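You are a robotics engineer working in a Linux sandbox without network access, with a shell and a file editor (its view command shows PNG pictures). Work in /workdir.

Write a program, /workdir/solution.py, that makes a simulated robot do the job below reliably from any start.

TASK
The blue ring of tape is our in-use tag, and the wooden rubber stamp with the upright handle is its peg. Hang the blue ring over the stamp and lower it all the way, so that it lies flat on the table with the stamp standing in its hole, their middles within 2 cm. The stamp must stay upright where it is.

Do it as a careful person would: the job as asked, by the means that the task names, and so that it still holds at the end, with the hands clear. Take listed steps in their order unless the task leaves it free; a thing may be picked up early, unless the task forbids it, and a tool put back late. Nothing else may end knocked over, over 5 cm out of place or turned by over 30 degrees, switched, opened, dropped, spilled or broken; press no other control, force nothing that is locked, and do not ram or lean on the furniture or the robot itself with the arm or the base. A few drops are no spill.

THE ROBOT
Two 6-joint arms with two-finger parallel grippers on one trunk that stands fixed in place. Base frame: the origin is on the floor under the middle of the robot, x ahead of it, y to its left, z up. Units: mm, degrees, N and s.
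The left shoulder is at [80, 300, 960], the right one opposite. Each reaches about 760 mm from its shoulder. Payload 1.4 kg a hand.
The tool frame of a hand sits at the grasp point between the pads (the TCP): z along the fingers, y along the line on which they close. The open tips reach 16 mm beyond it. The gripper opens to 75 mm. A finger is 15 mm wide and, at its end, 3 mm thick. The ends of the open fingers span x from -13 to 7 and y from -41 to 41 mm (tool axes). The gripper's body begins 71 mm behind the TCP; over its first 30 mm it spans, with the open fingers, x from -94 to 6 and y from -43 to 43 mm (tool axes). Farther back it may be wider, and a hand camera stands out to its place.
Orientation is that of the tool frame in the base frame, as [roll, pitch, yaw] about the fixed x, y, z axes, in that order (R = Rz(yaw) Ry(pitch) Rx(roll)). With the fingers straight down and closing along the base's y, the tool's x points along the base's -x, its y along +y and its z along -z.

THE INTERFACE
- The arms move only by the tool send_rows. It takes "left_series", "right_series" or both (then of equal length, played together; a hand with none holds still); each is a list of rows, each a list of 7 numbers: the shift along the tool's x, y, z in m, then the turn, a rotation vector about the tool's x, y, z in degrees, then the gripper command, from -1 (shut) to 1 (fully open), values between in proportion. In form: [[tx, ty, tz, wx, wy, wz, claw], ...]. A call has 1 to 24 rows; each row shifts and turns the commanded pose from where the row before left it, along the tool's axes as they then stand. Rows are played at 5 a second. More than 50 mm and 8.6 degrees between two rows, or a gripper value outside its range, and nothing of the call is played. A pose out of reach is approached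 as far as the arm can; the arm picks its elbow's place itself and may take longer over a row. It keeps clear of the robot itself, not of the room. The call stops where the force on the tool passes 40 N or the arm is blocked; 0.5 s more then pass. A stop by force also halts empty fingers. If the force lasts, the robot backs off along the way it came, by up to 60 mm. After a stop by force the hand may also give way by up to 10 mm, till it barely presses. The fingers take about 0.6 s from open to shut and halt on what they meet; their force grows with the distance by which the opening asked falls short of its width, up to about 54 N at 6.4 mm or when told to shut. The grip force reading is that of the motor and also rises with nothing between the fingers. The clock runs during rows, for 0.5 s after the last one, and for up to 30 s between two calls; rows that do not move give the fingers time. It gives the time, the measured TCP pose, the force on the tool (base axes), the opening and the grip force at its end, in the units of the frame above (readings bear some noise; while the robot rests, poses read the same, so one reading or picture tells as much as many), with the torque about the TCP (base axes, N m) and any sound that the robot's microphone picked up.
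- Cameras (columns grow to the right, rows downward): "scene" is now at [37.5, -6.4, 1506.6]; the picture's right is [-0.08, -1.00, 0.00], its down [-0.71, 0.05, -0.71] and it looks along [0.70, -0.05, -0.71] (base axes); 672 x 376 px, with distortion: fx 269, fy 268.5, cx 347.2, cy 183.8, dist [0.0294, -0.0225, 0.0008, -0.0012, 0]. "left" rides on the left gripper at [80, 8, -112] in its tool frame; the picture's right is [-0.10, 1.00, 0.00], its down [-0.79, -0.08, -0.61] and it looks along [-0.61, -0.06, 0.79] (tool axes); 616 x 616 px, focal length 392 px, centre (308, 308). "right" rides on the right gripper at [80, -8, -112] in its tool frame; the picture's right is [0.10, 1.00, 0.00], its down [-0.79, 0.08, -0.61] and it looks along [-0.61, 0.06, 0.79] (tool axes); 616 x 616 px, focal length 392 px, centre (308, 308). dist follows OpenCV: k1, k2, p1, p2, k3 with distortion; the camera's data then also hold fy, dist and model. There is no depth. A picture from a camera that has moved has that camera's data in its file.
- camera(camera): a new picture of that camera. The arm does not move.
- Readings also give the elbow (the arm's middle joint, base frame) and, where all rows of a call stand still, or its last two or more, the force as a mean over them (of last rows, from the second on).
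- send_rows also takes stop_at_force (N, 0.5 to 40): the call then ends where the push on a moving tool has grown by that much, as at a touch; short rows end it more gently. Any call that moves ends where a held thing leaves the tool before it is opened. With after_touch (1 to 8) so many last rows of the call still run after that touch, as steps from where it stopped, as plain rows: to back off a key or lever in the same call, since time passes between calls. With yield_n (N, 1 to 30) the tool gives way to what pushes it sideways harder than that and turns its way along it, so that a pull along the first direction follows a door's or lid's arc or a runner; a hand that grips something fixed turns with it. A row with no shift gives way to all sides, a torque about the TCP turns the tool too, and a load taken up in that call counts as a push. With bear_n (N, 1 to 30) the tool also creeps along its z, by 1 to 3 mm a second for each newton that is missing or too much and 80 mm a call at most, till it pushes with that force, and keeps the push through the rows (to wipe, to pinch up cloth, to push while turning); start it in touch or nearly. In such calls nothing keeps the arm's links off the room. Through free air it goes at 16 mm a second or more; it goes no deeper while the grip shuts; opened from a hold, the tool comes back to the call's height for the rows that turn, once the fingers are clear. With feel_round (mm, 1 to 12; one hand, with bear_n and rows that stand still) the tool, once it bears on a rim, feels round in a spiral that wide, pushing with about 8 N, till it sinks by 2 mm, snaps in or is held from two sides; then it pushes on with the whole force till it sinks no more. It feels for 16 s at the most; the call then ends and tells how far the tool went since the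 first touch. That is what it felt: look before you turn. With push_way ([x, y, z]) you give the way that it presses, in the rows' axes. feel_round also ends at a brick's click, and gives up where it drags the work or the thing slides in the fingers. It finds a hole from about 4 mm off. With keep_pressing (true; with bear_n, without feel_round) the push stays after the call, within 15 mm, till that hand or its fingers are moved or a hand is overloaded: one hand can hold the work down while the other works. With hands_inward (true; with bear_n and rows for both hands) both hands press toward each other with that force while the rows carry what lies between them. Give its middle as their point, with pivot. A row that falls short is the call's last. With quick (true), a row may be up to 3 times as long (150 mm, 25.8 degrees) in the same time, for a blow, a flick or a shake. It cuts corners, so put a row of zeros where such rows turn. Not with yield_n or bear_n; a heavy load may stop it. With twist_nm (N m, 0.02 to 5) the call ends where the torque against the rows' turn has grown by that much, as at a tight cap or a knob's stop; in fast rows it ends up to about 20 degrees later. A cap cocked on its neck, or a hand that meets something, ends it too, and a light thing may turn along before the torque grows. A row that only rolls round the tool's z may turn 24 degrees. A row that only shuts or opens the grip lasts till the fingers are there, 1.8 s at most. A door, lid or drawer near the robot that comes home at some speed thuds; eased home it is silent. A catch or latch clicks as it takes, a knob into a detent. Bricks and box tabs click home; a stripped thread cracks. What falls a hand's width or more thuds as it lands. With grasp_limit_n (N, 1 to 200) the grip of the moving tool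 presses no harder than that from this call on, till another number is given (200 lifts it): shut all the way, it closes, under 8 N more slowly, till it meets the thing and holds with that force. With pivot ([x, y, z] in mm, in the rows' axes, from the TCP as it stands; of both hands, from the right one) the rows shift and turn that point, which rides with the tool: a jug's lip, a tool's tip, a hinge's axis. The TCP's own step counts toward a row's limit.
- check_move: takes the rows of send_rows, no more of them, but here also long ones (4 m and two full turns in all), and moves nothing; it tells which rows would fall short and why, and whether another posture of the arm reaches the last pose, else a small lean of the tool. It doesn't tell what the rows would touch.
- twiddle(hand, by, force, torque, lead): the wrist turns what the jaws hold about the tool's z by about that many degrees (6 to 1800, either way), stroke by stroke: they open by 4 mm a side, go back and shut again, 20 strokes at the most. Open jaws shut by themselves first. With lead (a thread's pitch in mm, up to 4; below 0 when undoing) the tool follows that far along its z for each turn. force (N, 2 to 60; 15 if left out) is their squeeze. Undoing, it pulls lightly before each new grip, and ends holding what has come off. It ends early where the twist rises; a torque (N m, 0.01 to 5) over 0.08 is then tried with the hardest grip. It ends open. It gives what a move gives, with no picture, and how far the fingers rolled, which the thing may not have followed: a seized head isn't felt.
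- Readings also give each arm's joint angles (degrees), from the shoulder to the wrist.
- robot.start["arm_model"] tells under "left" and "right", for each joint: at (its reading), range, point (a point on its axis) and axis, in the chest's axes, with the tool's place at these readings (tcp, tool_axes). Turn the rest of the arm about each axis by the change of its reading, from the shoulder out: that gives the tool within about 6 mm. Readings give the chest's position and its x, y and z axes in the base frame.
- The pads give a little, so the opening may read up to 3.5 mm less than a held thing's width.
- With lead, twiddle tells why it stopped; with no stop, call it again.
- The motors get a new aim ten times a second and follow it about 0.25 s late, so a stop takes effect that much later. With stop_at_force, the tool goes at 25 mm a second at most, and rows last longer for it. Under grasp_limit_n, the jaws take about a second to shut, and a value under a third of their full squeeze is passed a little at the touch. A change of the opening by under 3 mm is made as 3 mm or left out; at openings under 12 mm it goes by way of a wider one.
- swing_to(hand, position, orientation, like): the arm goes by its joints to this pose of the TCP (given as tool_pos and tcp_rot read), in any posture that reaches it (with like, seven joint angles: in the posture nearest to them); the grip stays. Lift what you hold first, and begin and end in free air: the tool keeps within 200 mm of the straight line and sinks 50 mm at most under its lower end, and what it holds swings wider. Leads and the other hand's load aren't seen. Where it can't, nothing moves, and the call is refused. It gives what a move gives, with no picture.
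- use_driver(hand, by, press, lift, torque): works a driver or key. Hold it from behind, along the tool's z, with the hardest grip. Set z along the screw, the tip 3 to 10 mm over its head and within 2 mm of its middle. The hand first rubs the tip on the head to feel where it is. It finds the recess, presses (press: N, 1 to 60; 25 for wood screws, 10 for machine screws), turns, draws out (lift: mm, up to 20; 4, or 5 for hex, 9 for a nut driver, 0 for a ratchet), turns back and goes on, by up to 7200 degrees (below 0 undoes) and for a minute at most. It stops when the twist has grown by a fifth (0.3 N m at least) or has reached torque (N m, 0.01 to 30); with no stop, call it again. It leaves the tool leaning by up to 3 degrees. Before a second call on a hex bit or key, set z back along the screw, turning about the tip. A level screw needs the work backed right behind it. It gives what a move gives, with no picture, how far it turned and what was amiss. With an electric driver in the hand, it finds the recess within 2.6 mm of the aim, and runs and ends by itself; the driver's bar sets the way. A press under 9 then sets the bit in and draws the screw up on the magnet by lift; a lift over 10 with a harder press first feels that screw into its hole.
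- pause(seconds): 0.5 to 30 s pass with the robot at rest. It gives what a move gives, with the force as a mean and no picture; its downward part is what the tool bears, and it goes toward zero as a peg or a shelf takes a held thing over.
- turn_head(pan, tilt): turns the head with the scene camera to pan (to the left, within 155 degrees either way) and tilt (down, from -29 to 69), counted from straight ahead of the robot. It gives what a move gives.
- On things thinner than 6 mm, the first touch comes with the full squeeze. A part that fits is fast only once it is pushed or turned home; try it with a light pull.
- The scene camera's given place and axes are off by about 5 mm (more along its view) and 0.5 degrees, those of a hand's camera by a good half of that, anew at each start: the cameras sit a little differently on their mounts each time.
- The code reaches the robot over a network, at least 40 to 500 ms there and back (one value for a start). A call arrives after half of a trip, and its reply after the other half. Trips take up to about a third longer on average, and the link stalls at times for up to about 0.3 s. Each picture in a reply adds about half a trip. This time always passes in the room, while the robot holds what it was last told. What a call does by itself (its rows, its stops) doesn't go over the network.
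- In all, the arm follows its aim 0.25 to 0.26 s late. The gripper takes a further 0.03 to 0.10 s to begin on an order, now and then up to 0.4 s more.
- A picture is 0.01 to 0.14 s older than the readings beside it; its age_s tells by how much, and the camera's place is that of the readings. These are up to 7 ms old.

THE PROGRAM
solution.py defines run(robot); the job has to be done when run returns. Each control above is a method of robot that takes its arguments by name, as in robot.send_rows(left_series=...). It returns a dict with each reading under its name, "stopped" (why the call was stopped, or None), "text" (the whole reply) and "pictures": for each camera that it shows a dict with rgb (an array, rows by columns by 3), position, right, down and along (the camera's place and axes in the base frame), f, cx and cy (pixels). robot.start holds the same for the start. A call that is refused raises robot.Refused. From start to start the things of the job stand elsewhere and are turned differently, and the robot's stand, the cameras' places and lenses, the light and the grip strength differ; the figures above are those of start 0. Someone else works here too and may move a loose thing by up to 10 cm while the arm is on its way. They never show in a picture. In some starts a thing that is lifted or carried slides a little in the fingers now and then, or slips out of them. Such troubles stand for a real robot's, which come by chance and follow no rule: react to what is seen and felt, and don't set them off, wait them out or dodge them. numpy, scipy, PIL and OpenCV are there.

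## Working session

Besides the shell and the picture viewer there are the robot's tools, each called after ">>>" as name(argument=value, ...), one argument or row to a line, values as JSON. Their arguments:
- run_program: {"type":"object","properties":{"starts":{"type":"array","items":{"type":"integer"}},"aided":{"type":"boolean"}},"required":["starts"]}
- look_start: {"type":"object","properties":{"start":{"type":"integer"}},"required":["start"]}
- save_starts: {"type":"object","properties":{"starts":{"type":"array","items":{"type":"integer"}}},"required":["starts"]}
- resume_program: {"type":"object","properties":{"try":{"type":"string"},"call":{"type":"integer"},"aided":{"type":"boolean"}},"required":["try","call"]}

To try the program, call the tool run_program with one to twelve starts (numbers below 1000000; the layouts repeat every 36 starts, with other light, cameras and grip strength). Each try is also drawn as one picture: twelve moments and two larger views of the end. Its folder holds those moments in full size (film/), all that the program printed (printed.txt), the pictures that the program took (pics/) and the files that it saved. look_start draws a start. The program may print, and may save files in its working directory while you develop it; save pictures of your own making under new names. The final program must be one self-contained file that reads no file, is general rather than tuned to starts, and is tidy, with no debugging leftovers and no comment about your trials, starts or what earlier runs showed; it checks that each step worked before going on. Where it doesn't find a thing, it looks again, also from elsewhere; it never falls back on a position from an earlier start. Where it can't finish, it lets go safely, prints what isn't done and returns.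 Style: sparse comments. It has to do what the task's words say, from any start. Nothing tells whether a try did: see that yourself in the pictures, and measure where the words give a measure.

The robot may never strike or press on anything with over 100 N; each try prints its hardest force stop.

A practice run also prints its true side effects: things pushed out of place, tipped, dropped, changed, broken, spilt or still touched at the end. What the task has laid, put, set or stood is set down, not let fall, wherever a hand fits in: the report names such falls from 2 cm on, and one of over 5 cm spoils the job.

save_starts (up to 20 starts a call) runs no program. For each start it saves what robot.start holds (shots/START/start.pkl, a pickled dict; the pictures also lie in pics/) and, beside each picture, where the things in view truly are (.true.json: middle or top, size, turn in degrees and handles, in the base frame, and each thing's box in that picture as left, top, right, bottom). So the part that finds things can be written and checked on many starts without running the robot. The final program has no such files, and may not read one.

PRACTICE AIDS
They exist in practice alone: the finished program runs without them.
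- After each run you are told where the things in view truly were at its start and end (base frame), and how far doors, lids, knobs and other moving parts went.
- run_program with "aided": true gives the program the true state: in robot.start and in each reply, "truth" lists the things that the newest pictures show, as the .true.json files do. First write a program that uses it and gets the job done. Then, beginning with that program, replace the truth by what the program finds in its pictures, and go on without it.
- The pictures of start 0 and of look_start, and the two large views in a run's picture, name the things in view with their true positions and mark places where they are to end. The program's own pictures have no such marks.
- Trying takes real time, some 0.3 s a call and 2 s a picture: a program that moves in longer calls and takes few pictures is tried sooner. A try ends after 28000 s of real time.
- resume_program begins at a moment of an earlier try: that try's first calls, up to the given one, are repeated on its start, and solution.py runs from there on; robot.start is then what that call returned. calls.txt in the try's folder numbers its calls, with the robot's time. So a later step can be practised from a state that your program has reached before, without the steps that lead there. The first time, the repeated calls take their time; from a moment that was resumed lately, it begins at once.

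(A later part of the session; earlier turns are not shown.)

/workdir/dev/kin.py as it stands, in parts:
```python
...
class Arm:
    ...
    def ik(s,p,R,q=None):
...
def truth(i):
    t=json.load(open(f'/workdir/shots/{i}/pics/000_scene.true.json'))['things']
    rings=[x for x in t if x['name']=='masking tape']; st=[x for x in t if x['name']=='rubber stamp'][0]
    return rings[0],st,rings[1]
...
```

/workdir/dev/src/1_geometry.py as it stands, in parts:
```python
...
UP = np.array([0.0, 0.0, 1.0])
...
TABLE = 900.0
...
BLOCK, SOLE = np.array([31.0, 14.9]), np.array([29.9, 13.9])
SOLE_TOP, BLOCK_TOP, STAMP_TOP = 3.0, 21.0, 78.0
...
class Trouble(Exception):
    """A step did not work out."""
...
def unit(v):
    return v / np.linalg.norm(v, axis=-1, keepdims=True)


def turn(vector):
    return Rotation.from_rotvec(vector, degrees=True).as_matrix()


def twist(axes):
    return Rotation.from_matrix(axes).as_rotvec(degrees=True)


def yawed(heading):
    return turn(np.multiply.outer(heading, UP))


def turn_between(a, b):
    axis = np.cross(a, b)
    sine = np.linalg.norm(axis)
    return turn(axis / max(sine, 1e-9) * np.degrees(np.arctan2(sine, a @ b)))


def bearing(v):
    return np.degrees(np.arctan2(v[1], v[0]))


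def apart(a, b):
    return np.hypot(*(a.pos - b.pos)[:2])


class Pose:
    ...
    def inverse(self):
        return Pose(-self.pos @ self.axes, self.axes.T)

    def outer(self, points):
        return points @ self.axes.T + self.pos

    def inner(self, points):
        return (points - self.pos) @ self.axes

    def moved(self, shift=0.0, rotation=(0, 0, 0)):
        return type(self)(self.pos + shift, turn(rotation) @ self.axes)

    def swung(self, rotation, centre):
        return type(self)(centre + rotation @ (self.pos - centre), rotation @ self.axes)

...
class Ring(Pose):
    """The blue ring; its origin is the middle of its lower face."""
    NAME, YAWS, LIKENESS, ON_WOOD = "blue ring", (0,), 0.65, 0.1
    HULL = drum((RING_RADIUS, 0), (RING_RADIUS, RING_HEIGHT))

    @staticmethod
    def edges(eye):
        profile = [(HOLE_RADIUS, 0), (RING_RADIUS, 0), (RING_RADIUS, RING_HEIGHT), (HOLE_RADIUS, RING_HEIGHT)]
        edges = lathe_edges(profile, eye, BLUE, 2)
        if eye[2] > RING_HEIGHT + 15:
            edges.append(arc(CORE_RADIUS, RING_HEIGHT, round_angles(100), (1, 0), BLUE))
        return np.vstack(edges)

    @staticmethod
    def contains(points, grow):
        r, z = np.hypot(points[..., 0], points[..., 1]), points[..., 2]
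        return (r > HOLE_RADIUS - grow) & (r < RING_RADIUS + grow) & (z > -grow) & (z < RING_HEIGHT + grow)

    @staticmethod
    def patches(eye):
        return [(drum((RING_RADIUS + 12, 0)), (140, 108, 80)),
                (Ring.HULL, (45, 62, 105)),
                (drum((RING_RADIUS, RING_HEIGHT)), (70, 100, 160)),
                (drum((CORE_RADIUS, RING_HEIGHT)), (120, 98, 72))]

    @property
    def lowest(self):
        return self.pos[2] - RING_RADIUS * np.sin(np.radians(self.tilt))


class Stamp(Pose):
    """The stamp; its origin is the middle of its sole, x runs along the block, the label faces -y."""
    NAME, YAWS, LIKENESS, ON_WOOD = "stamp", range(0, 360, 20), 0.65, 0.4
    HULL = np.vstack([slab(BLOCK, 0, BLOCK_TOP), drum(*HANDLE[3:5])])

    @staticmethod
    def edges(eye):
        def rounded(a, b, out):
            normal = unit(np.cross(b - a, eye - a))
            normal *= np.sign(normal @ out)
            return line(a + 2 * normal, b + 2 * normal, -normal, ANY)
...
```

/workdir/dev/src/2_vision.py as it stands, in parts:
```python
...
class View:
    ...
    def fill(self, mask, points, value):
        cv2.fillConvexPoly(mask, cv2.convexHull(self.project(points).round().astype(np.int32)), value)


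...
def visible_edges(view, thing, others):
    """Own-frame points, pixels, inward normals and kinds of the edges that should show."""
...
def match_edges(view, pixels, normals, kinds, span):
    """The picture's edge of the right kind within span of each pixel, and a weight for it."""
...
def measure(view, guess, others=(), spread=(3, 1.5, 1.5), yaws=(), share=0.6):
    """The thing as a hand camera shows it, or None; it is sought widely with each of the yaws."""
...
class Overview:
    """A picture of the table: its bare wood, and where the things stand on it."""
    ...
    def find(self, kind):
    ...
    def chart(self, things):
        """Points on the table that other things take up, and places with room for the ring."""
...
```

View /workdir/view/sc18.png

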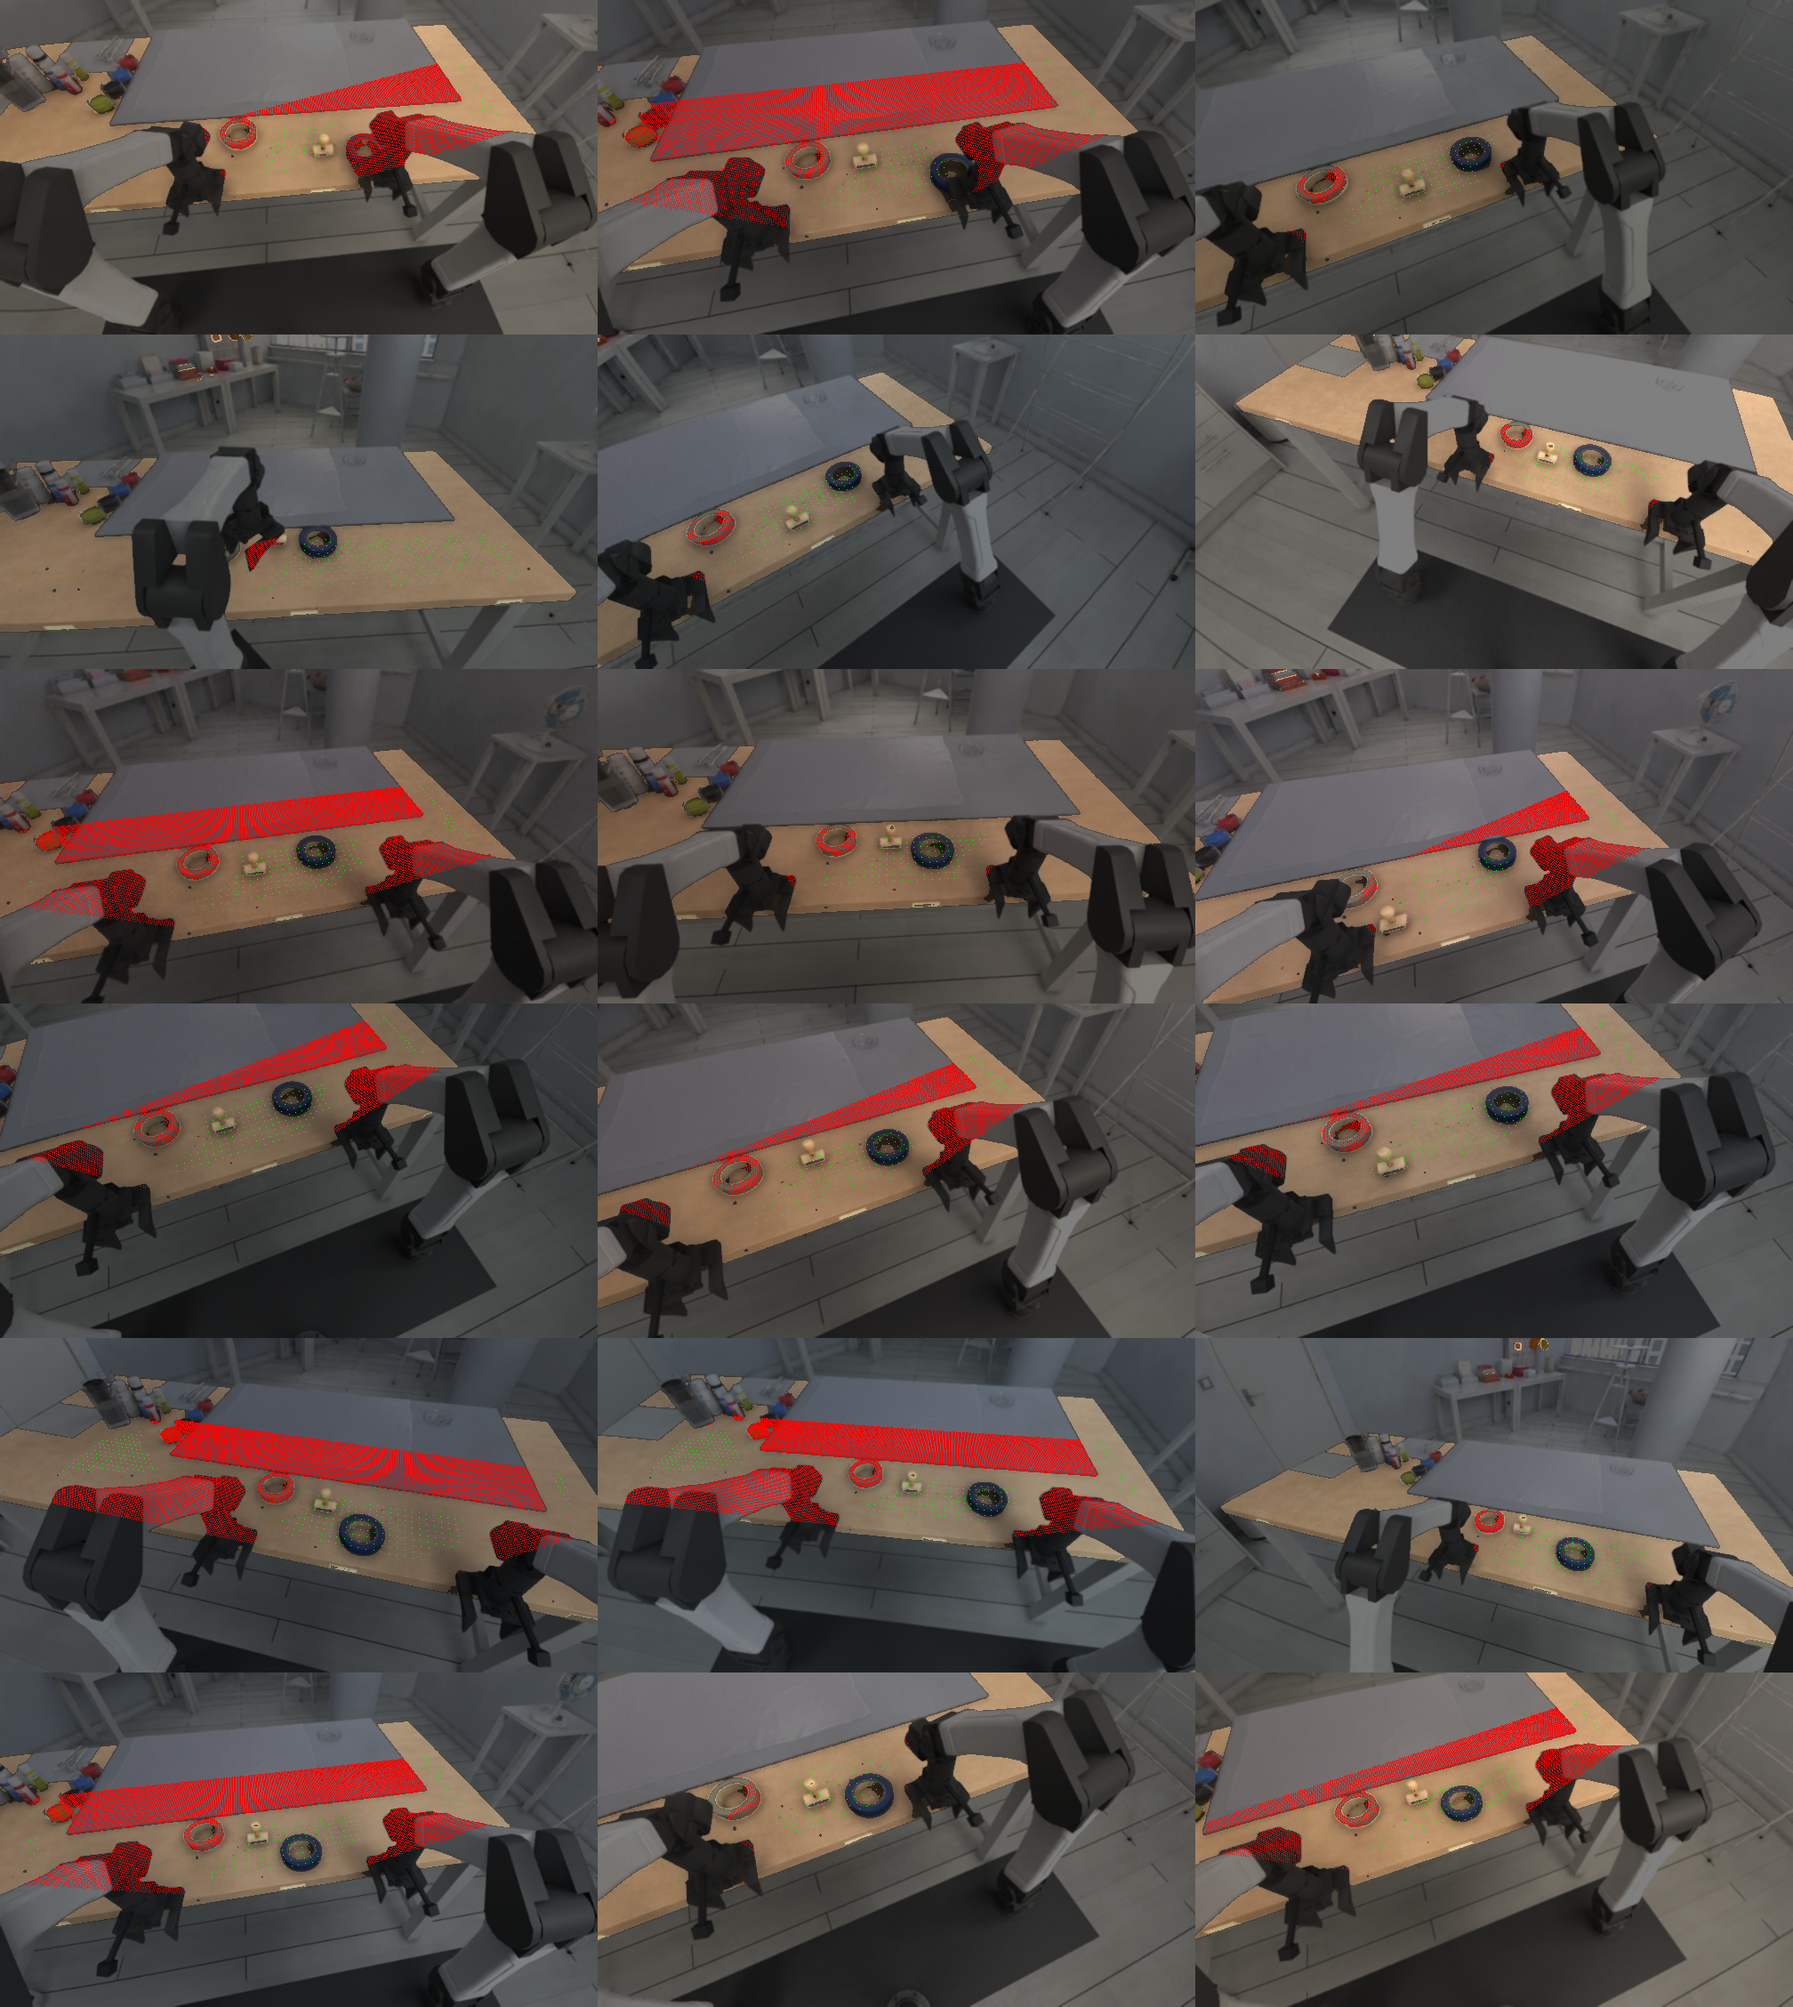

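```bash
cd /workdir/dev/src; sed -i 's/"blue ring", (0,), 0.65, 0.1/"blue ring", (0,), 0.5, 0.1/; s/range(0, 360, 20), 0.65, 0.4/range(0, 360, 20), 0.73, 0.4/' 1_geometry.py
cat > 3_arm.py <<'E'
# ---------------------------------------------------------------- arms

FINGER = np.array([(7, 0, 17), (7, 4, 17), (-13, 0, 12), (8, 25, -50), (8, 26, -72), (8, 0, -72), (-60, 0, -50)])
CAMERA = np.array([80.0, 0.0, -112.0])
UPPER_ARM, FOREARM = 264.0, 252.3
TRAVEL = TABLE + 128


def wall_grip(side, pitch):
    """The tool in the ring's frame, astride the wall to the left (1) or right (-1) of the hole."""
    return Pose((0, 46 * side, 22), turn((0, -pitch, 0)) @ np.diag([-1.0, 1.0, -1.0]))


class Arm:
    """Goals are poses of the ring that the grip holds, or would hold."""

    def __init__(self, robot, name):
        self.robot, self.name, self.outward = robot, name, 1 if name == "left" else -1
        self.base = np.array(robot.start["chest position"]) + (60, 300 * self.outward, 0)
        self.skew = Pose(np.zeros(3))
        self.grip = wall_grip(1, 45)
        self.held = None
        self.read(robot.start)
        self.aim, self.jaws = self.reading, self.opening

    def read(self, reply):
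        axes = Rotation.from_euler("xyz", reply[self.name + "_tcp_rot"], degrees=True).as_matrix()
        self.reading, self.opening = Pose(reply[self.name + "_tool_pos"], axes), reply[self.name + "_opening"]

    @property
    def tool(self):
        return self.reading @ self.skew

    @property
    def at(self):
        return self.tool @ self.grip.inverse()

    @property
    def aimed(self):
        return self.aim @ self.skew @ self.grip.inverse()

    @property
    def side(self):
        return np.sign(self.grip.pos[1])

    def command(self, goal, grip=None):
        return goal @ (grip or self.grip) @ self.skew.inverse()

    def slack(self, tool):
        """About how many mm a tool pose lies within the limits of elbow and wrist."""
        x, z = tool.axes[..., 0], tool.axes[..., 2]
        wrist = tool.pos - 166.6 * z - 43.5 * x - self.base
        pitch = np.arctan2((z * unit(wrist * (1, 1, 0))).sum(-1), z[..., 2]) % (2 * np.pi)
        out = np.hypot(wrist[..., 0], wrist[..., 1]) - 20 - 74 * np.sin(pitch)
        up = wrist[..., 2] - 74 * np.cos(pitch)
        span = np.hypot(out, up)
        bend = np.arccos(np.minimum((span ** 2 + FOREARM ** 2 - UPPER_ARM ** 2) / (2 * span * FOREARM), 1))
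        return np.minimum(UPPER_ARM + FOREARM - span, 4 * (73 - np.degrees(pitch - np.arctan2(out, up) - bend)))

    def leaned(self, goal):
        """The goal, tipped back as far as the arm needs to reach it."""
        axis = np.cross(unit((goal.pos - self.base) * (1, 1, 0)), UP)
        for angle in np.arange(0, 30, 0.25):
            if self.slack(self.command(goal.moved(0, angle * axis))) > 3:
                return goal.moved(0, angle * axis)
        raise Trouble("a place is out of reach")

    def send(self, steps):
        rows = [[*map(float, step), float(np.clip(self.jaws / 37.5 - 1, -1, 1))] for step in steps]
        for first in range(0, len(rows), 24):
            reply = self.robot.send_rows(**{self.name + "_series": rows[first:first + 24]}, grasp_limit_n=40)
            self.read(reply)
            halted = reply["stopped"] or ("out of reach" in reply["text"] and "a row fell short")
            if halted:
                self.aim = self.reading
            if self.held and self.opening < 10:
                self.held, halted = None, "the ring slipped out"
            if halted:
                self.aim = self.reading if first + 24 < len(rows) else self.aim
                raise Trouble(f"{self.name} arm: {halted}")

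    def go(self, goal, pace=30):
        """Sends the arm to the goal on a path that turns about its base."""
        start, goal = self.aimed, self.leaned(goal)
        swing = (bearing(goal.pos - self.base) - bearing(start.pos - self.base) + 180) % 360 - 180
        unswung = goal.swung(yawed(-swing), self.base)
        shift, rotation = unswung.pos - start.pos, twist(unswung.axes @ start.axes.T)
        length = np.linalg.norm(shift) + 9 * abs(swing)
        count = 1 + int(max(length / pace, (np.linalg.norm(rotation) + abs(swing)) / 6))
        path = [self.command(start.moved(t * shift, t * rotation).swung(yawed(t * swing), self.base))
                for t in np.linspace(0, 1, count + 1)]
        self.aim = path[-1]
        self.send([*a.inner(b.pos) / 1000, *twist(a.axes.T @ b.axes)] for a, b in zip(path, path[1:]))

    def steer(self, goal, step, within=2.0, tries=4):
        """Brings the readings to the goal in steps, against sag and friction; ends on a support."""
        start, pressed = self.at, 0.0
        shift, rotation = goal.pos - start.pos, twist(goal.axes @ start.axes.T)
        count = 1 + int(np.linalg.norm(shift) / step)
        for i in range(1, count + tries + 1):
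            at, share = self.at, min(1.0, i / count)
            target = start.moved(share * shift, share * rotation)
            self.go(self.aimed.moved(target.pos - at.pos, twist(target.axes @ at.axes.T)), pace=15)
            asked, sunk = at.pos[2] - target.pos[2], at.pos[2] - self.at.pos[2]
            pressed = pressed + asked if asked > 1 and sunk < 0.2 * asked else 0.0
            if pressed > 16 and goal.pos[2] < TABLE + 40:
                return self.go(self.aimed.moved(0.7 * pressed * UP))
            if i >= count and apart(self.at, goal) < within and abs(self.at.pos[2] - goal.pos[2]) < 1.5 + within:
                return

    def set_jaws(self, opening):
        self.jaws = opening
        self.send(np.zeros((4, 6)))

    def rise(self):
        at = self.at
        if at.pos[2] < TRAVEL - 25:
            self.go(self.aimed.moved((TRAVEL - self.aimed.pos[2]) * UP))

    def park(self):
        axes = yawed(60 * self.outward)
        goal = Pose((self.base + 340 * axes[:, 0]) * (1, 1, 0) + TRAVEL * UP, axes)
        if apart(self.aimed, goal) > 60:
            self.rise()
            self.go(goal)

    def stand_off(self, goal, back, aside, height):
        """Goes to where the hand's camera sees the goal from behind."""
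        view = goal @ Pose((-back, aside, height))
        while self.slack(self.command(view)) < 15 and apart(view, goal) < 250:
            view = view @ Pose((-10, 0, 0))
        self.go(view)

    def look(self):
        view = View(self.robot.camera(camera=self.name)["pictures"][self.name])
        view.camera = self.tool @ self.reading.inverse() @ view.camera
        for side in (-1, 1):
            view.fill(view.clear, self.tool.outer((FINGER + (0, self.opening / 2, 0)) * (1, side, 1)), 0)
        return view

    def level(self, thing):
        """Learns how the hand is tilted against its readings from a thing that stands on the table."""
        rotation = turn_between(thing.axes[:, 2], UP)
        skew = Pose(np.zeros(3), self.reading.axes.T @ rotation @ self.tool.axes)
        if np.linalg.norm(twist(skew.axes)) > 11:
            raise Trouble(f"the {thing.NAME} does not stand level")
        self.skew = skew
        return thing.swung(rotation, self.reading.pos)

    def check_hold(self, view, others=()):
        """Measures how the ring sits in the fingers, and gives the ring."""
        ring = measure(view, self.tool @ self.held, others, spread=(3, 3, 1), yaws=(0,))
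        if ring is None:
            raise Trouble("the ring does not show in the fingers")
        ring = Ring(ring.pos, turn_between(UP, ring.axes[:, 2]) @ yawed(self.tool.heading))
        self.held, self.grip = self.tool.inverse() @ ring, ring.inverse() @ self.tool
        while self.grip.outer(CAMERA)[2] < 25:
            self.grip = self.grip.swung(turn((0, 0.5, 0)), np.zeros(3))
        return ring


E
cat > 4_job.py <<'E'
# ---------------------------------------------------------------- the job

OFF_RADIAL = np.arange(-70, 71, 5)
GRIPS = [wall_grip(side, pitch) for side in (-1, 1) for pitch in (45, 48, 51)]
HAND = np.array([(0, 27, 16), (7, 40, -25), (7, 50, -60), (0, 0, -70), (40, 0, -90), CAMERA])
INNER_FINGER = np.array([(-13, 27.3, 0), (14, 32.3, 0)])
RELAY, UNFIT = 9.0, 100.0


class Job:
    def __init__(self, robot):
        self.robot = robot
        self.arms = [Arm(robot, name) for name in ("left", "right")]
        self.ring = self.stamp = self.taken = self.roomy = None

    @property
    def holder(self):
        return next((arm for arm in self.arms if arm.held), None)

    def survey(self):
        for arm in self.arms:
            arm.park()
        for head in (None, (0, 50), (35, 42), (-35, 42), (70, 50), (-70, 50), (0, 35)):
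            if head:
                self.robot.turn_head(pan=head[0], tilt=head[1])
            overview = Overview(View(self.robot.camera(camera="scene")["pictures"]["scene"]))
            ring = None if self.holder else overview.find(Ring)
            stamp = overview.find(Stamp)
            if ring and self.stamp and not stamp and apart(ring, self.stamp) < 50:
                stamp = Stamp(ring.pos, self.stamp.axes)
            if stamp and (ring or self.holder):
                self.ring, self.stamp = ring, stamp
                taken, self.roomy = overview.chart([thing for thing in (ring, stamp) if thing])
                self.taken = cKDTree(np.vstack([taken, stamp.outer(stamp.HULL)])[:, :2])
                return
        raise Trouble(f"the {(Ring if stamp else Stamp).NAME} was not found")

    def stance(self, arm, grip, place):
        """The cost and the ring's pose of the best way to hold the ring at a place."""
        goals = Pose(place.pos, yawed(bearing(place.pos - arm.base) + OFF_RADIAL))
        tools, mirror = goals @ grip, (1, np.sign(grip.pos[1]), 1)
        slack = arm.slack(arm.command(goals.moved(15 * UP), grip))
        cost = (OFF_RADIAL / 45) ** 2 + (np.maximum(40 - slack, 0) / 13) ** 2 + UNFIT * (slack < -3)
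        hand = np.einsum("hij,pj->hpi", tools.axes, HAND * mirror) + tools.pos[:, None]
        if isinstance(place, Stamp):
            finger = np.einsum("hij,pj->hpi", place.axes.T @ goals.axes, INNER_FINGER * mirror)
            gap = (np.abs(finger[..., :2]) - BLOCK).max(-1).min(-1)
            cost += (np.maximum(11 - gap, 0) / 4) ** 2
            hand = hand[:, -1:]
        cost += ((np.maximum(32 - self.taken.query(hand[..., :2])[0], 0) / 8) ** 2).sum(1)
        cost += max(44 - grip.outer(CAMERA)[2], 0) / 8
        return cost.min(), Pose(place.pos, goals.axes[cost.argmin()])

    def plan(self, ring, hanging):
        """The cost, arm, grip and goal of the best way to take the ring."""
        plans = []
        for (arm, grip), then in hanging.items():
            cost, goal = self.stance(arm, grip, ring)
            plans.append((cost + then, arm, grip, goal))
        return min(plans, key=lambda plan: plan[0])

    def hanging_costs(self):
        return {(arm, grip): self.stance(arm, grip, self.stamp)[0] for arm in self.arms for grip in GRIPS}

    def sight(self, arm, view, guess, others=(), yaws=(0,)):
        thing = measure(view, guess, others, yaws=yaws)
        if thing is None:
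            raise Trouble(f"the {guess.NAME} is not where it was seen")
        thing = arm.level(thing)
        if apart(thing, guess) > 50:
            raise Trouble(f"the {guess.NAME} has been moved")
        return thing

    def pick(self):
        hanging = self.hanging_costs()
        best = min(hanging.values())
        if best > UNFIT:
            raise Trouble("the stamp is out of reach")
        cost, arm, grip, goal = self.plan(self.ring, {way: min(c, best + RELAY) for way, c in hanging.items()})
        if cost > UNFIT:
            raise Trouble("the ring is out of reach")
        arm.grip, arm.jaws = grip, 47
        arm.stand_off(goal, 120, 0, TRAVEL - TABLE)
        ring = self.sight(arm, arm.look(), self.ring)
        for height, step in ((45, 60), (0, 12), (0, 12)):
            arm.steer(Pose(ring.pos + height * UP, goal.axes), step)
            ring = self.sight(arm, arm.look(), ring)
            if np.linalg.norm(arm.at.pos - ring.pos) < 4:
                break
        if np.linalg.norm(arm.at.pos - ring.pos) > 8:
            raise Trouble("the fingers did not get round the ring's wall")
        arm.set_jaws(0)
        if not 13 < arm.opening < 26:
            arm.set_jaws(47)
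            raise Trouble("the fingers did not close on the ring's wall")
        arm.held = arm.tool.inverse() @ ring
        arm.steer(arm.at.moved(30 * UP), 16, within=6)
        if arm.check_hold(arm.look()).pos[2] < ring.pos[2] + 10:
            raise Trouble("the ring did not come up")
        arm.rise()

    def let_go(self, arm):
        arm.held = None
        arm.set_jaws(arm.opening + 8)
        arm.steer(arm.at.moved(30 * UP), 11, within=5, tries=1)
        arm.steer(arm.at @ Pose((-10, 18 * arm.side, 25)), 35, within=8, tries=1)

    def set_down(self, arm):
        """Lays the ring on a free spot from which it can be taken anew."""
        hanging = self.hanging_costs()
        spots = [Ring(pos) for pos in self.roomy if 115 < apart(Pose(pos), self.stamp) < 350]
        ways = [(self.stance(arm, arm.grip, spot), self.plan(spot, hanging)[0]) for spot in spots]
        if not ways:
            raise Trouble("there is no free spot for the ring")
        (_, goal), _ = min(ways, key=lambda way: way[0][0] + way[1])
        arm.go(goal.moved((TRAVEL - TABLE) * UP))
        arm.check_hold(arm.look())
        arm.steer(goal.moved(30 * UP), 35, within=5)
        arm.steer(goal.moved(-25 * UP), 6, tries=1)
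        self.let_go(arm)

    def hang(self, arm):
        goal = self.stance(arm, arm.grip, self.stamp)[1]
        arm.stand_off(goal, 90, -90 * arm.side, TRAVEL - TABLE)
        view = arm.look()
        self.stamp = self.sight(arm, view, self.stamp, [arm.check_hold(view)], yaws=(0, -25, 25, 180, 155, 205))
        cost, goal = self.stance(arm, arm.grip, self.stamp)
        if cost > UNFIT:
            raise Trouble("the stamp is out of reach with this grip")
        seat = goal.axes @ (0, 1.5 * arm.side, 0)
        for height, step, within in ((104, 45, 8), (70, 18, 6), (46, 13, 4), (29, 7, 1.3), (11, 7, 3), (-3, 6, 6)):
            for _ in range(5):
                ring = arm.tool @ arm.held
                droop = ring.pos[2] - ring.lowest if height > 0 else 0
                target = Pose(self.stamp.pos + seat + (height + droop) * UP, goal.axes)
                arm.steer(target, step, within=0.7 * within)
                view = arm.look()
                ring = arm.check_hold(view, [self.stamp])
                if height < BLOCK_TOP:
                    if ring.lowest > self.stamp.pos[2] + height + 8:
                        raise Trouble("the ring caught on the stamp")
                    break
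                if len(visible_edges(view, self.stamp, [ring])[0]) > 40:
                    self.stamp = self.sight(arm, view, self.stamp, [ring])
                if apart(arm.at, self.stamp.moved(seat)) < within:
                    break
            else:
                raise Trouble("the ring could not be brought in line with the stamp")
        self.ring = ring
        self.let_go(arm)
        return goal

    def inspect(self, arm, goal):
        """Whether the ring lies flat round the upright stamp."""
        arm.stand_off(goal, 110, 15 * arm.side, 85)
        view = arm.look()
        ring = measure(view, self.ring, [self.stamp], spread=(6, 3, 1), yaws=(0,))
        stamp = ring and measure(view, self.stamp.moved(ring.pos - self.ring.pos), [ring], (4, 3, 3), yaws=(0,))
        if not stamp:
            return False
        seen = ring.inverse() @ stamp
        return np.hypot(*seen.pos[:2]) < 15 and abs(seen.pos[2]) < 6 and max(seen.tilt, ring.tilt) < 7

    def attempt(self):
        self.survey()
        if not self.holder:
            self.pick()
        arm = self.holder
        if self.stance(arm, arm.grip, self.stamp)[0] > min(self.hanging_costs().values()) + RELAY:
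            self.set_down(arm)
            return False
        return self.inspect(arm, self.hang(arm))


def run(robot):
    job = Job(robot)
    for _ in range(6):
        try:
            if job.attempt():
                for arm in job.arms:
                    arm.park()
                print("Done: the ring lies flat round the stamp.")
                return
        except Trouble as trouble:
            print(f"Trying again: {trouble}.")
    print("Not done: the ring does not lie round the stamp.")
E
cd ..; cat > t_plan.py <<'E'
import sys,time,glob
exec(''.join(open(f).read() for f in sorted(glob.glob('src/[1-4]*.py'))))
from kin import start,truth
import kin
np.set_printoptions(precision=0,suppress=True,linewidth=200)
class R: pass
for i in range(36):
    rb=R(); rb.start=start(i); r,s,c=truth(i); j=Job(rb)
    j.ring=Ring([*r['centre'][:2],900]); j.stamp=Stamp([*s['centre'][:2],900],yawed(s['yaw']))
    cr=Ring([*c['centre'][:2],900])
    j.taken=cKDTree(np.vstack([cr.outer(cr.HULL),cr.outer(cr.HULL*.7),j.stamp.outer(j.stamp.HULL)])[:,:2])
    h=j.hanging_costs(); best=min(h.values())
    cost,arm,grip,goal=j.plan(j.ring,{w:min(c,best+RELAY) for w,c in h.items()})
    c2,g2=j.stance(arm,grip,j.stamp); arm.grip=grip
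    th=np.degrees(np.arctan2(grip.axes[0,2],-grip.axes[2,2]))
    def lean(g,z):
        try: return arm.leaned(g.moved(z*UP)).tilt
        except Trouble: return 99
    t=arm.command(arm.leaned(g2.moved(104*UP))) if lean(g2,104)<99 else None
    q=kin.Arm(rb.start,arm.name).ik(t.pos,t.axes) if t else None
    print(f"{i:2d} {arm.name:5s} side {arm.side:+.0f} th {th:.0f} pick {goal.heading:4.0f} slack {arm.slack(arm.command(goal)):4.0f} c {cost-min(c2,best+RELAY):.1f} | place {g2.heading:4.0f} slack {arm.slack(arm.command(g2)):4.0f} c {c2:5.1f} best {best:.1f} lean {lean(g2,104):.0f} {lean(g2,44):.0f}", 'RELAY' if c2>best+RELAY else '',q and (q[0],round(q[1],1)))
E
python3 t_plan.py
```

```text
 0 right side +1 th 45 pick   15 slack  109 c 0.0 | place   70 slack   48 c   0.8 best 0.8 lean 2 0  (array([ 28.,  47.,  36.,  58.,  61., -33.]), np.float64(0.0))
 1 right side +1 th 45 pick   10 slack  168 c 0.0 | place   70 slack  151 c   0.6 best 0.5 lean 0 0  (array([ 34.,  16.,  83.,  42.,  65., -28.]), np.float64(0.0))
 2 right side +1 th 45 pick   18 slack  161 c 0.0 | place   72 slack  158 c   0.4 best 0.4 lean 0 0  (array([ 41.,  15.,  86.,  39.,  69., -23.]), np.float64(0.0))
 3 right side +1 th 45 pick   24 slack  162 c 0.0 | place   69 slack   83 c   0.3 best 0.3 lean 0 0  (array([ 45.,  36.,  55.,  47.,  73., -18.]), np.float64(0.0))
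 4 right side +1 th 45 pick   18 slack   69 c 0.0 | place   69 slack  124 c   0.5 best 0.5 lean 0 0  (array([ 38.,  23.,  74.,  42.,  69., -23.]), np.float64(0.0))
 5 right side +1 th 45 pick   12 slack  141 c 0.0 | place   68 slack   97 c   0.9 best 0.6 lean 0 0  (array([ 25.,  31.,  62.,  51.,  61., -33.]), np.float64(0.0))
 6 right side +1 th 51 pick   25 slack   46 c 1.7 | place   64 slack   10 c   9.8 best 1.6 lean 8 2  (array([ 32.,  56.,  27.,  42.,  66., -21.]), np.float64(0.0))
 7 right side +1 th 51 pick   33 slack   88 c 1.8 | place   62 slack   25 c   5.4 best 1.5 lean 4 0  (array([ 31.,  56.,  25.,  48.,  66., -21.]), np.float64(0.0))
 8 right side +1 th 45 pick   29 slack   42 c 0.2 | place   72 slack   68 c   0.6 best 0.6 lean 0 0  (array([ 35.,  42.,  45.,  55.,  65., -28.]), np.float64(0.0))
 9 right side +1 th 48 pick   27 slack   97 c 0.8 | place   68 slack   32 c   2.5 best 1.0 lean 3 0  (array([ 31.,  54.,  27.,  55.,  63., -27.]), np.float64(0.0))
10 right side +1 th 45 pick   15 slack   78 c 0.0 | place   68 slack   77 c   0.7 best 0.7 lean 0 0  (array([ 32.,  38.,  51.,  52.,  65., -28.]), np.float64(0.0))
11 right side +1 th 51 pick   13 slack   88 c 1.7 | place   59 slack   15 c   9.0 best 4.6 lean 6 1  (array([ 28.,  57.,  25.,  45.,  66., -21.]), np.float64(0.0))
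12 right side +1 th 45 pick   20 slack   94 c 0.0 | place   71 slack   43 c   0.6 best 0.6 lean 2 0  (array([ 35.,  50.,  31.,  58.,  65., -27.]), np.float64(0.0))
13 right side +1 th 45 pick   14 slack   44 c 0.0 | place   68 slack   65 c   0.9 best 0.9 lean 0 0  (array([ 25.,  43.,  42.,  58.,  62., -33.]), np.float64(0.0))
14 right side +1 th 45 pick   15 slack   60 c 0.0 | place   68 slack   61 c   0.4 best 0.4 lean 0 0  (array([ 44.,  45.,  40.,  53.,  73., -18.]), np.float64(0.0))
15 right side +1 th 45 pick   16 slack   52 c 0.0 | place   70 slack   84 c   0.6 best 0.6 lean 0 0  (array([ 33.,  36.,  55.,  51.,  65., -28.]), np.float64(0.0))
16 left  side -1 th 45 pick  -54 slack   41 c 0.2 | place  -69 slack   57 c   1.3 best 1.3 lean 3 0  (array([ 15.,  40.,  48.,  58.,  55., -45.]), np.float64(0.0))
17 right side +1 th 48 pick   11 slack   71 c 0.8 | place   64 slack   37 c   2.6 best 2.6 lean 2 0  (array([ 21.,  53.,  27.,  58.,  60., -32.]), np.float64(0.0))
18 right side +1 th 45 pick   21 slack  206 c 0.1 | place   67 slack  158 c   1.0 best 0.3 lean 0 0  (array([ 23.,   8.,  93.,  43.,  61., -34.]), np.float64(0.0))
19 right side +1 th 45 pick   13 slack  205 c 0.0 | place   69 slack   93 c   0.6 best 0.6 lean 0 0  (array([ 33.,  32.,  60.,  49.,  65., -28.]), np.float64(0.0))
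20 right side +1 th 45 pick   12 slack   91 c 0.0 | place   72 slack   76 c   0.8 best 0.8 lean 0 0  (array([ 29.,  38.,  50.,  55.,  61., -33.]), np.float64(0.0))
21 left  side -1 th 45 pick   18 slack  175 c 0.0 | place  -26 slack   83 c   1.8 best 1.8 lean 2 0  (array([-43.,   8.,  91.,  58.,  48., -61.]), np.float64(0.0))
22 right side +1 th 45 pick   10 slack   74 c 0.0 | place   68 slack   94 c   0.7 best 0.7 lean 0 0  (array([ 31.,  32.,  61.,  49.,  65., -28.]), np.float64(0.0))
23 right side +1 th 51 pick   23 slack   59 c 1.7 | place   66 slack   33 c   3.2 best 1.1 lean 3 0  (array([ 35.,  55.,  27.,  49.,  66., -21.]), np.float64(0.0))
24 right side +1 th 45 pick   16 slack   99 c 0.0 | place   70 slack   55 c   0.6 best 0.6 lean 0 0  (array([ 34.,  47.,  35.,  59.,  65., -28.]), np.float64(0.0))
25 right side +1 th 51 pick   19 slack  102 c 1.7 | place   63 slack   29 c   4.6 best 4.6 lean 4 0  (array([ 26.,  56.,  25.,  51.,  62., -25.]), np.float64(0.0))
26 right side +1 th 45 pick   16 slack  115 c 0.0 | place   72 slack   80 c   0.2 best 0.2 lean 0 0  (array([ 54.,  37.,  53.,  46.,  77., -13.]), np.float64(0.0))
27 right side +1 th 45 pick   13 slack  111 c 0.0 | place   70 slack   59 c   0.6 best 0.6 lean 0 0  (array([ 33.,  46.,  38.,  58.,  65., -28.]), np.float64(0.0))
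28 right side +1 th 45 pick   13 slack  143 c 0.0 | place   66 slack   38 c   1.2 best 0.9 lean 3 0  (array([ 30.,  51.,  30.,  58.,  65., -27.]), np.float64(0.0))
29 right side +1 th 45 pick   10 slack  126 c 0.0 | place   71 slack   78 c   0.3 best 0.3 lean 0 0  (array([ 47.,  38.,  52.,  48.,  73., -18.]), np.float64(0.0))
30 left  side -1 th 45 pick  -37 slack  111 c 0.0 | place  -67 slack   94 c   1.1 best 1.1 lean 0 0  (array([ 19.,  32.,  60.,  55.,  58., -39.]), np.float64(0.0))
31 right side +1 th 45 pick   13 slack  148 c 0.0 | place   70 slack   43 c   0.7 best 0.7 lean 2 0  (array([ 34.,  50.,  31.,  58.,  65., -27.]), np.float64(0.0))
32 left  side -1 th 48 pick  -50 slack   37 c 1.3 | place  -66 slack   36 c   2.8 best 2.8 lean 5 0  (array([ 11.,  47.,  38.,  58.,  52., -43.]), np.float64(0.0))
33 right side +1 th 45 pick   28 slack  158 c 0.0 | place   70 slack   43 c   0.6 best 0.6 lean 2 0  (array([ 34.,  50.,  32.,  58.,  65., -27.]), np.float64(0.0))
34 right side +1 th 45 pick   29 slack  203 c 0.0 | place   68 slack  123 c   0.5 best 0.5 lean 0 0  (array([ 38.,  24.,  73.,  42.,  69., -23.]), np.float64(0.0))
35 left  side -1 th 45 pick  -40 slack   54 c 0.0 | place  -72 slack   52 c   1.0 best 1.0 lean 2 0  (array([ 23.,  44.,  42.,  58.,  58., -38.]), np.float64(0.0))
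```

```bash
cd /workdir/dev; sed -i 's/^RELAY, UNFIT = 9.0/RELAY, UNFIT = 6.0/' src/4_job.py
cat > tail.py <<'E'


# ================= development logging =================
import pickle, time, sys, traceback
np.set_printoptions(precision=1, suppress=True, linewidth=220)
_S = dict(n=0, truth=None, t=0)
class _Spy:
    def __init__(s, r): s.r = r; s.start = r.start; s.Refused = r.Refused; _S['truth'] = r.start.get('truth')
    def __getattr__(s, k):
        f = getattr(s.r, k)
        def call(**kw):
            rep = f(**kw)
            if rep.get('truth'): _S['truth'] = rep['truth']
            _S['t'] = rep.get('time_s', _S['t']); _S['rep'] = rep
            return rep
        return call
def _tr():
    T = _S['truth'] or []
    return ' '.join(f"[{t['name'][:4]} {t['centre']} t{t['tilt']}" + (f" y{t['yaw']}]" if 'stamp' in t['name'] else ']') for t in T if 'table' not in t['name'] and 'centre' in t)
_send = Arm.send
def _dsend(self, steps):
    steps = list(steps)
    try: _send(self, steps)
    finally:
        a = self.at; r = _S['rep']
        print(f"   {_S['t']:6.1f} {self.name[0]} n{len(steps)} at", a.pos, f"h{a.heading:.0f} t{a.tilt:.1f} bias", self.aimed.pos - a.pos, twist(self.aimed.axes @ a.axes.T), f"sl{self.slack(self.aim):.0f} o{self.opening} F", r[self.name + '_force'], r['stopped'] or '')
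Arm.send = _dsend
_measure = measure
def _dmeasure(view, guess, others=(), *a, **kw):
    t0 = time.process_time(); res = _measure(view, guess, others, *a, **kw); _S['n'] += 1
    th = res or guess
    _, uv, n, k = visible_edges(view, th, others); q = 0
    im = cv2.resize(view.rgb[..., ::-1].astype(np.uint8), None, fx=1.5, fy=1.5)
    if len(uv):
        m, w = match_edges(view, uv, n, k, 2); ok = (w > 0) & (np.linalg.norm(m - uv, axis=1) < 1); q = ok.mean()
        for p, o in zip(uv, ok): cv2.circle(im, tuple(int(v) for v in ((p + .5) * 1.5 - .5) * 16), 14, (0, 255, 0) if o else (0, 0, 255), -1, cv2.LINE_AA, 4)
    cv2.imwrite(f"m{_S['n']:02d}.jpg", im[::-1, ::-1])
    f = lambda t: (type(t).__name__, t.pos, t.axes)
    v = dict(view.__dict__); v['rgb'] = view.rgb.astype(np.float16); v['camera'] = f(view.camera)
    pickle.dump((v, f(guess), [f(o) for o in others], a, kw), open(f"m{_S['n']:02d}.pkl", 'wb'))
    print(f" M{_S['n']} {guess.NAME}", 'NONE' if res is None else '', th.pos, f"d{th.pos - guess.pos} tilt {np.degrees(th.axes[:2, 2])} h{th.heading:.0f} q{q:.2f}/{len(uv)} {time.process_time() - t0:.1f}s", _tr())
    return res
measure = _dmeasure
def _wrap(cls, name, after=None):
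    f = getattr(cls, name)
    def g(self, *a, **kw):
        print('>>', name, _S['t']); r = f(self, *a, **kw)
        if after: print('<<', name, *after(self, r))
        return r
    setattr(cls, name, g)
_wrap(Job, 'survey', lambda s, r: (s.ring and s.ring.pos, s.stamp.pos, round(s.stamp.heading), _tr()))
_wrap(Job, 'pick', lambda s, r: (s.holder.name, 'grip', s.holder.grip.pos, twist(s.holder.grip.axes @ np.diag([-1., 1, -1])), 'skew', twist(s.holder.skew.axes)))
_wrap(Job, 'hang', lambda s, r: ('skews', [twist(a.skew.axes) for a in s.arms]))
_wrap(Job, 'set_down'); _wrap(Job, 'let_go'); _wrap(Job, 'inspect', lambda s, r: (r,))
_run = run
def run(robot):
    _run(_Spy(robot))
E
cat > build.sh <<'E'
#!/bin/bash
cd /workdir/dev
if [ "$1" = final ]; then cat src/[1-4]*.py > ../solution.py; else cat src/[1-4]*.py tail.py > ../solution.py; fi
python3 -m py_compile ../solution.py && echo built $1
E
chmod +x build.sh; ./build.sh
```

```text
built
```

>>> run_program(
  starts=[0],
  aided=true,
)

```text
start 0: the program ran to its end; ended at 0 s after 0 calls; force stops 0; side effects: none; picture: runs/006_start0/film.png
truly, at the start (base frame, mm): masking tape middle [572.0, -164.0, 912.0], turned 85.0 degrees; work table top [820.0, 350.0, 900.0], turned -90.0 degrees; rubber stamp middle [576.0, -1.0, 939.0], turned -90.0 degrees; masking tape middle [600.0, 260.0, 912.0], turned -90.0 degrees
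truly, at the end (base frame, mm): masking tape middle [572.0, -164.0, 912.0], turned 85.0 degrees; work table top [820.0, 350.0, 900.0], turned -90.0 degrees; rubber stamp middle [576.0, -1.0, 939.0], turned -90.0 degrees; masking tape middle [600.0, 260.0, 912.0], turned -90.0 degrees
>> survey 0
Trying again: a place is out of reach.
>> survey 0
Trying again: a place is out of reach.
>> survey 0
Trying again: a place is out of reach.
>> survey 0
Trying again: a place is out of reach.
>> survey 0
Trying again: a place is out of reach.
>> survey 0
Trying again: a place is out of reach.
Not done: the ring does not lie round the stamp.
```

```bash
cd /workdir/dev; sed -i 's/4 \* (73 - np.degrees/4 * (98 - np.degrees/' src/3_arm.py; python3 t_plan.py | awk 'NR==1||NR==7||NR==8||NR==10||NR==12||NR==17||NR==22||NR==24||NR==26||NR==33'; ./build.sh
```

```text
 0 right side +1 th 45 pick   15 slack  109 c 0.0 | place   70 slack   48 c   0.8 best 0.8 lean 1 0  (array([ 28.,  52.,  26.,  65.,  62., -33.]), np.float64(0.0))
 6 right side -1 th 48 pick    5 slack   39 c 1.1 | place   14 slack    2 c  21.4 best 1.6 lean 9 4 RELAY (array([ 32.,  57.,  26.,  41., 104.,  13.]), np.float64(0.0))
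 7 right side +1 th 51 pick   33 slack   88 c 1.8 | place   62 slack   25 c   5.4 best 1.5 lean 4 0  (array([ 31.,  56.,  25.,  48.,  66., -21.]), np.float64(0.0))
 9 right side +1 th 48 pick   27 slack   97 c 0.8 | place   68 slack   32 c   2.5 best 1.0 lean 3 0  (array([ 31.,  54.,  27.,  55.,  63., -27.]), np.float64(0.0))
11 right side -1 th 45 pick   13 slack   63 c 0.0 | place   14 slack   -5 c 124.6 best 4.6 lean 11 5 RELAY (array([27., 57., 26., 42., 99.,  9.]), np.float64(0.0))
16 left  side -1 th 45 pick  -54 slack   41 c 0.2 | place  -69 slack   57 c   1.3 best 1.3 lean 0 0  (array([ 15.,  47.,  34.,  69.,  55., -45.]), np.float64(0.0))
21 left  side -1 th 45 pick   18 slack  175 c 0.0 | place  -26 slack  168 c   1.8 best 1.8 lean 0 0  (array([-43.,  10.,  88.,  62.,  49., -61.]), np.float64(0.0))
23 right side +1 th 51 pick   23 slack   59 c 1.7 | place   66 slack   33 c   3.2 best 1.1 lean 3 0  (array([ 35.,  55.,  27.,  49.,  66., -21.]), np.float64(0.0))
25 right side +1 th 51 pick   19 slack  102 c 1.7 | place   63 slack   29 c   4.6 best 4.6 lean 4 0  (array([ 26.,  56.,  25.,  51.,  62., -25.]), np.float64(0.0))
32 left  side -1 th 48 pick  -50 slack   37 c 1.3 | place  -66 slack   36 c   2.8 best 2.8 lean 3 0  (array([ 11.,  53.,  26.,  66.,  52., -43.]), np.float64(0.0))
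built
```

>>> run_program(
  starts=[0],
  aided=true,
)

```text
start 0: the program ran to its end; ended at 112 s after 79 calls; force stops 0; side effects: none; picture: runs/007_start0/film.png
truly, at the start (base frame, mm): masking tape middle [572.0, -164.0, 912.0], turned 85.0 degrees; work table top [820.0, 350.0, 900.0], turned -90.0 degrees; rubber stamp middle [576.0, -1.0, 939.0], turned -90.0 degrees; masking tape middle [600.0, 260.0, 912.0], turned -90.0 degrees
truly, at the end (base frame, mm): masking tape middle [576.0, 2.0, 912.0], turned 141.0 degrees; work table top [820.0, 350.0, 900.0], turned -90.0 degrees; rubber stamp middle [576.0, -1.0, 939.0], turned -90.0 degrees
60.0, 912.0] t0]
     89.2 r n1 at [572.8  -4.2 911.7] h65 t0.1 bias [3.7 1.7 8. ] [ 0.7 -1.4  0.3] sl34 o16.7 F [4.5, 3.2, 0.9] 
     90.1 r n1 at [573.6  -4.3 907.5] h65 t0.2 bias [2.4 1.8 6.9] [ 0.5 -1.2  0.3] sl36 o16.1 F [7.2, 3.6, 2.8] 
     91.0 r n1 at [573.1  -2.4 908.7] h65 t1.2 bias [ 1.6  0.  -0.9] [-0.1 -0.2  0.1] sl38 o15.8 F [-6.6, -2.6, 0.1] 
     91.9 r n1 at [573.4  -3.  908.6] h65 t1.1 bias [ 0.4 -1.1 -8.6] [-0.7  0.7  0. ] sl37 o15.8 F [-0.2, 0.8, 0.9] 
     92.8 r n1 at [573.7  -2.6 908. ] h65 t0.5 bias [ -1.   -2.6 -15.7] [-1.   1.1 -0. ] sl37 o15.8 F [2.7, 0.9, 5.2] 
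     93.7 r n1 at [572.5  -4.5 909.2] h65 t0.6 bias [ 0.2 -0.8 -1.4] [-0.5  0.2 -0.1] sl31 o15.8 F [0.1, -0.4, -0.2] 
 M18 blue ring  [572.6  -3.1 904.9] d[ 0.1  1.4 -4.3] tilt [0.9 0.6] h62 q0.55/201 0.2s [mask [576.0, 2.0, 913.0] t1] [rubb [576.0, -1.0, 939.0] t0 y-90.0] [mask [600.0, 260.0, 912.0] t0]
>> let_go 93.7
     96.5 r n4 at [572.   -1.7 905.2] h65 t1.1 bias [ 0.9 -2.2 -1.7] [-0.5  0.2 -0.2] sl31 o23.8 F [-0.1, -0.4, 0.7] 
     97.3 r n1 at [572.8  -3.2 915.4] h65 t1.0 bias [ 0.1 -0.7 -2. ] [-0.4  0.5  0.1] sl27 o23.8 F [-3.1, -1.5, -1.4] 
     98.2 r n1 at [572.6  -2.6 929.4] h65 t1.0 bias [-0.5  0.1 -6.2] [-0.4  0.7  0. ] sl22 o23.8 F [-9.7, -4.1, -2.5] 
     99.0 r n1 at [571.5  -1.8 932.7] h65 t1.2 bias [-0.1  0.2 -3.7] [-0.3  0.6 -0.1] sl19 o23.8 F [-7.2, -3.8, -2.5] 
    100.4 r n3 at [554.6  -3.4 947.9] h65 t2.0 bias [-3.4  0.6  6.5] [-0.1 -0.2  0.1] sl24 o23.8 F [12.8, 5.8, 3.3] 
    101.5 r n1 at [548.2  -4.8 955.2] h65 t2.0 bias [-0.2  2.5  9.3] [ 0.3 -0.9  0.1] sl25 o23.8 F [-7.6, -4.3, -5.1] 
<< hang skews [array([0., 0., 0.]), array([ 0.5,  0.5, -0.5])]
>> inspect 101.5
    103.2 r n5 at [518.3 -95.1 982.6] h65 t0.6 bias [-1.7 -2.4  4.6] [ 0.5 -0.2  0.1] sl72 o23.8 F [8.6, 3.3, 2.9] 
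 M19 blue ring  [575.6  -5.2 901.7] d[ 3.  -2.1 -3.2] tilt [0.2 0.3] h65 q0.97/306 0.1s [mask [576.0, 2.0, 912.0] t0] [rubb [576.0, -1.0, 939.0] t0 y-90.0] [mask [600.0, 260.0, 912.0] t0]
 M20 stamp  [576.3  -7.9 901.8] d[-0.4 -1.1  1. ] tilt [-0.   0.2] h-91 q0.98/161 0.0s [mask [576.0, 2.0, 912.0] t0] [rubb [576.0, -1.0, 939.0] t0 y-90.0] [mask [600.0, 260.0, 912.0] t0]
<< inspect True
    104.5 r n2 at [ 515.6  -97.8 1031.5] h65 t0.8 bias [ 1.   0.3 -3.5] [0.1 0.8 0.2] sl46 o23.8 F [-8.9, -1.3, -5.0] 
    112.0 r n31 at [ 234.2 -595.8 1026.2] h-59 t0.2 bias [-4.2  1.6  1.8] [-0.1 -0.1 -0.7] sl153 o23.8 F [2.5, -4.4, 3.6] 
Done: the ring lies flat round the stamp.
```

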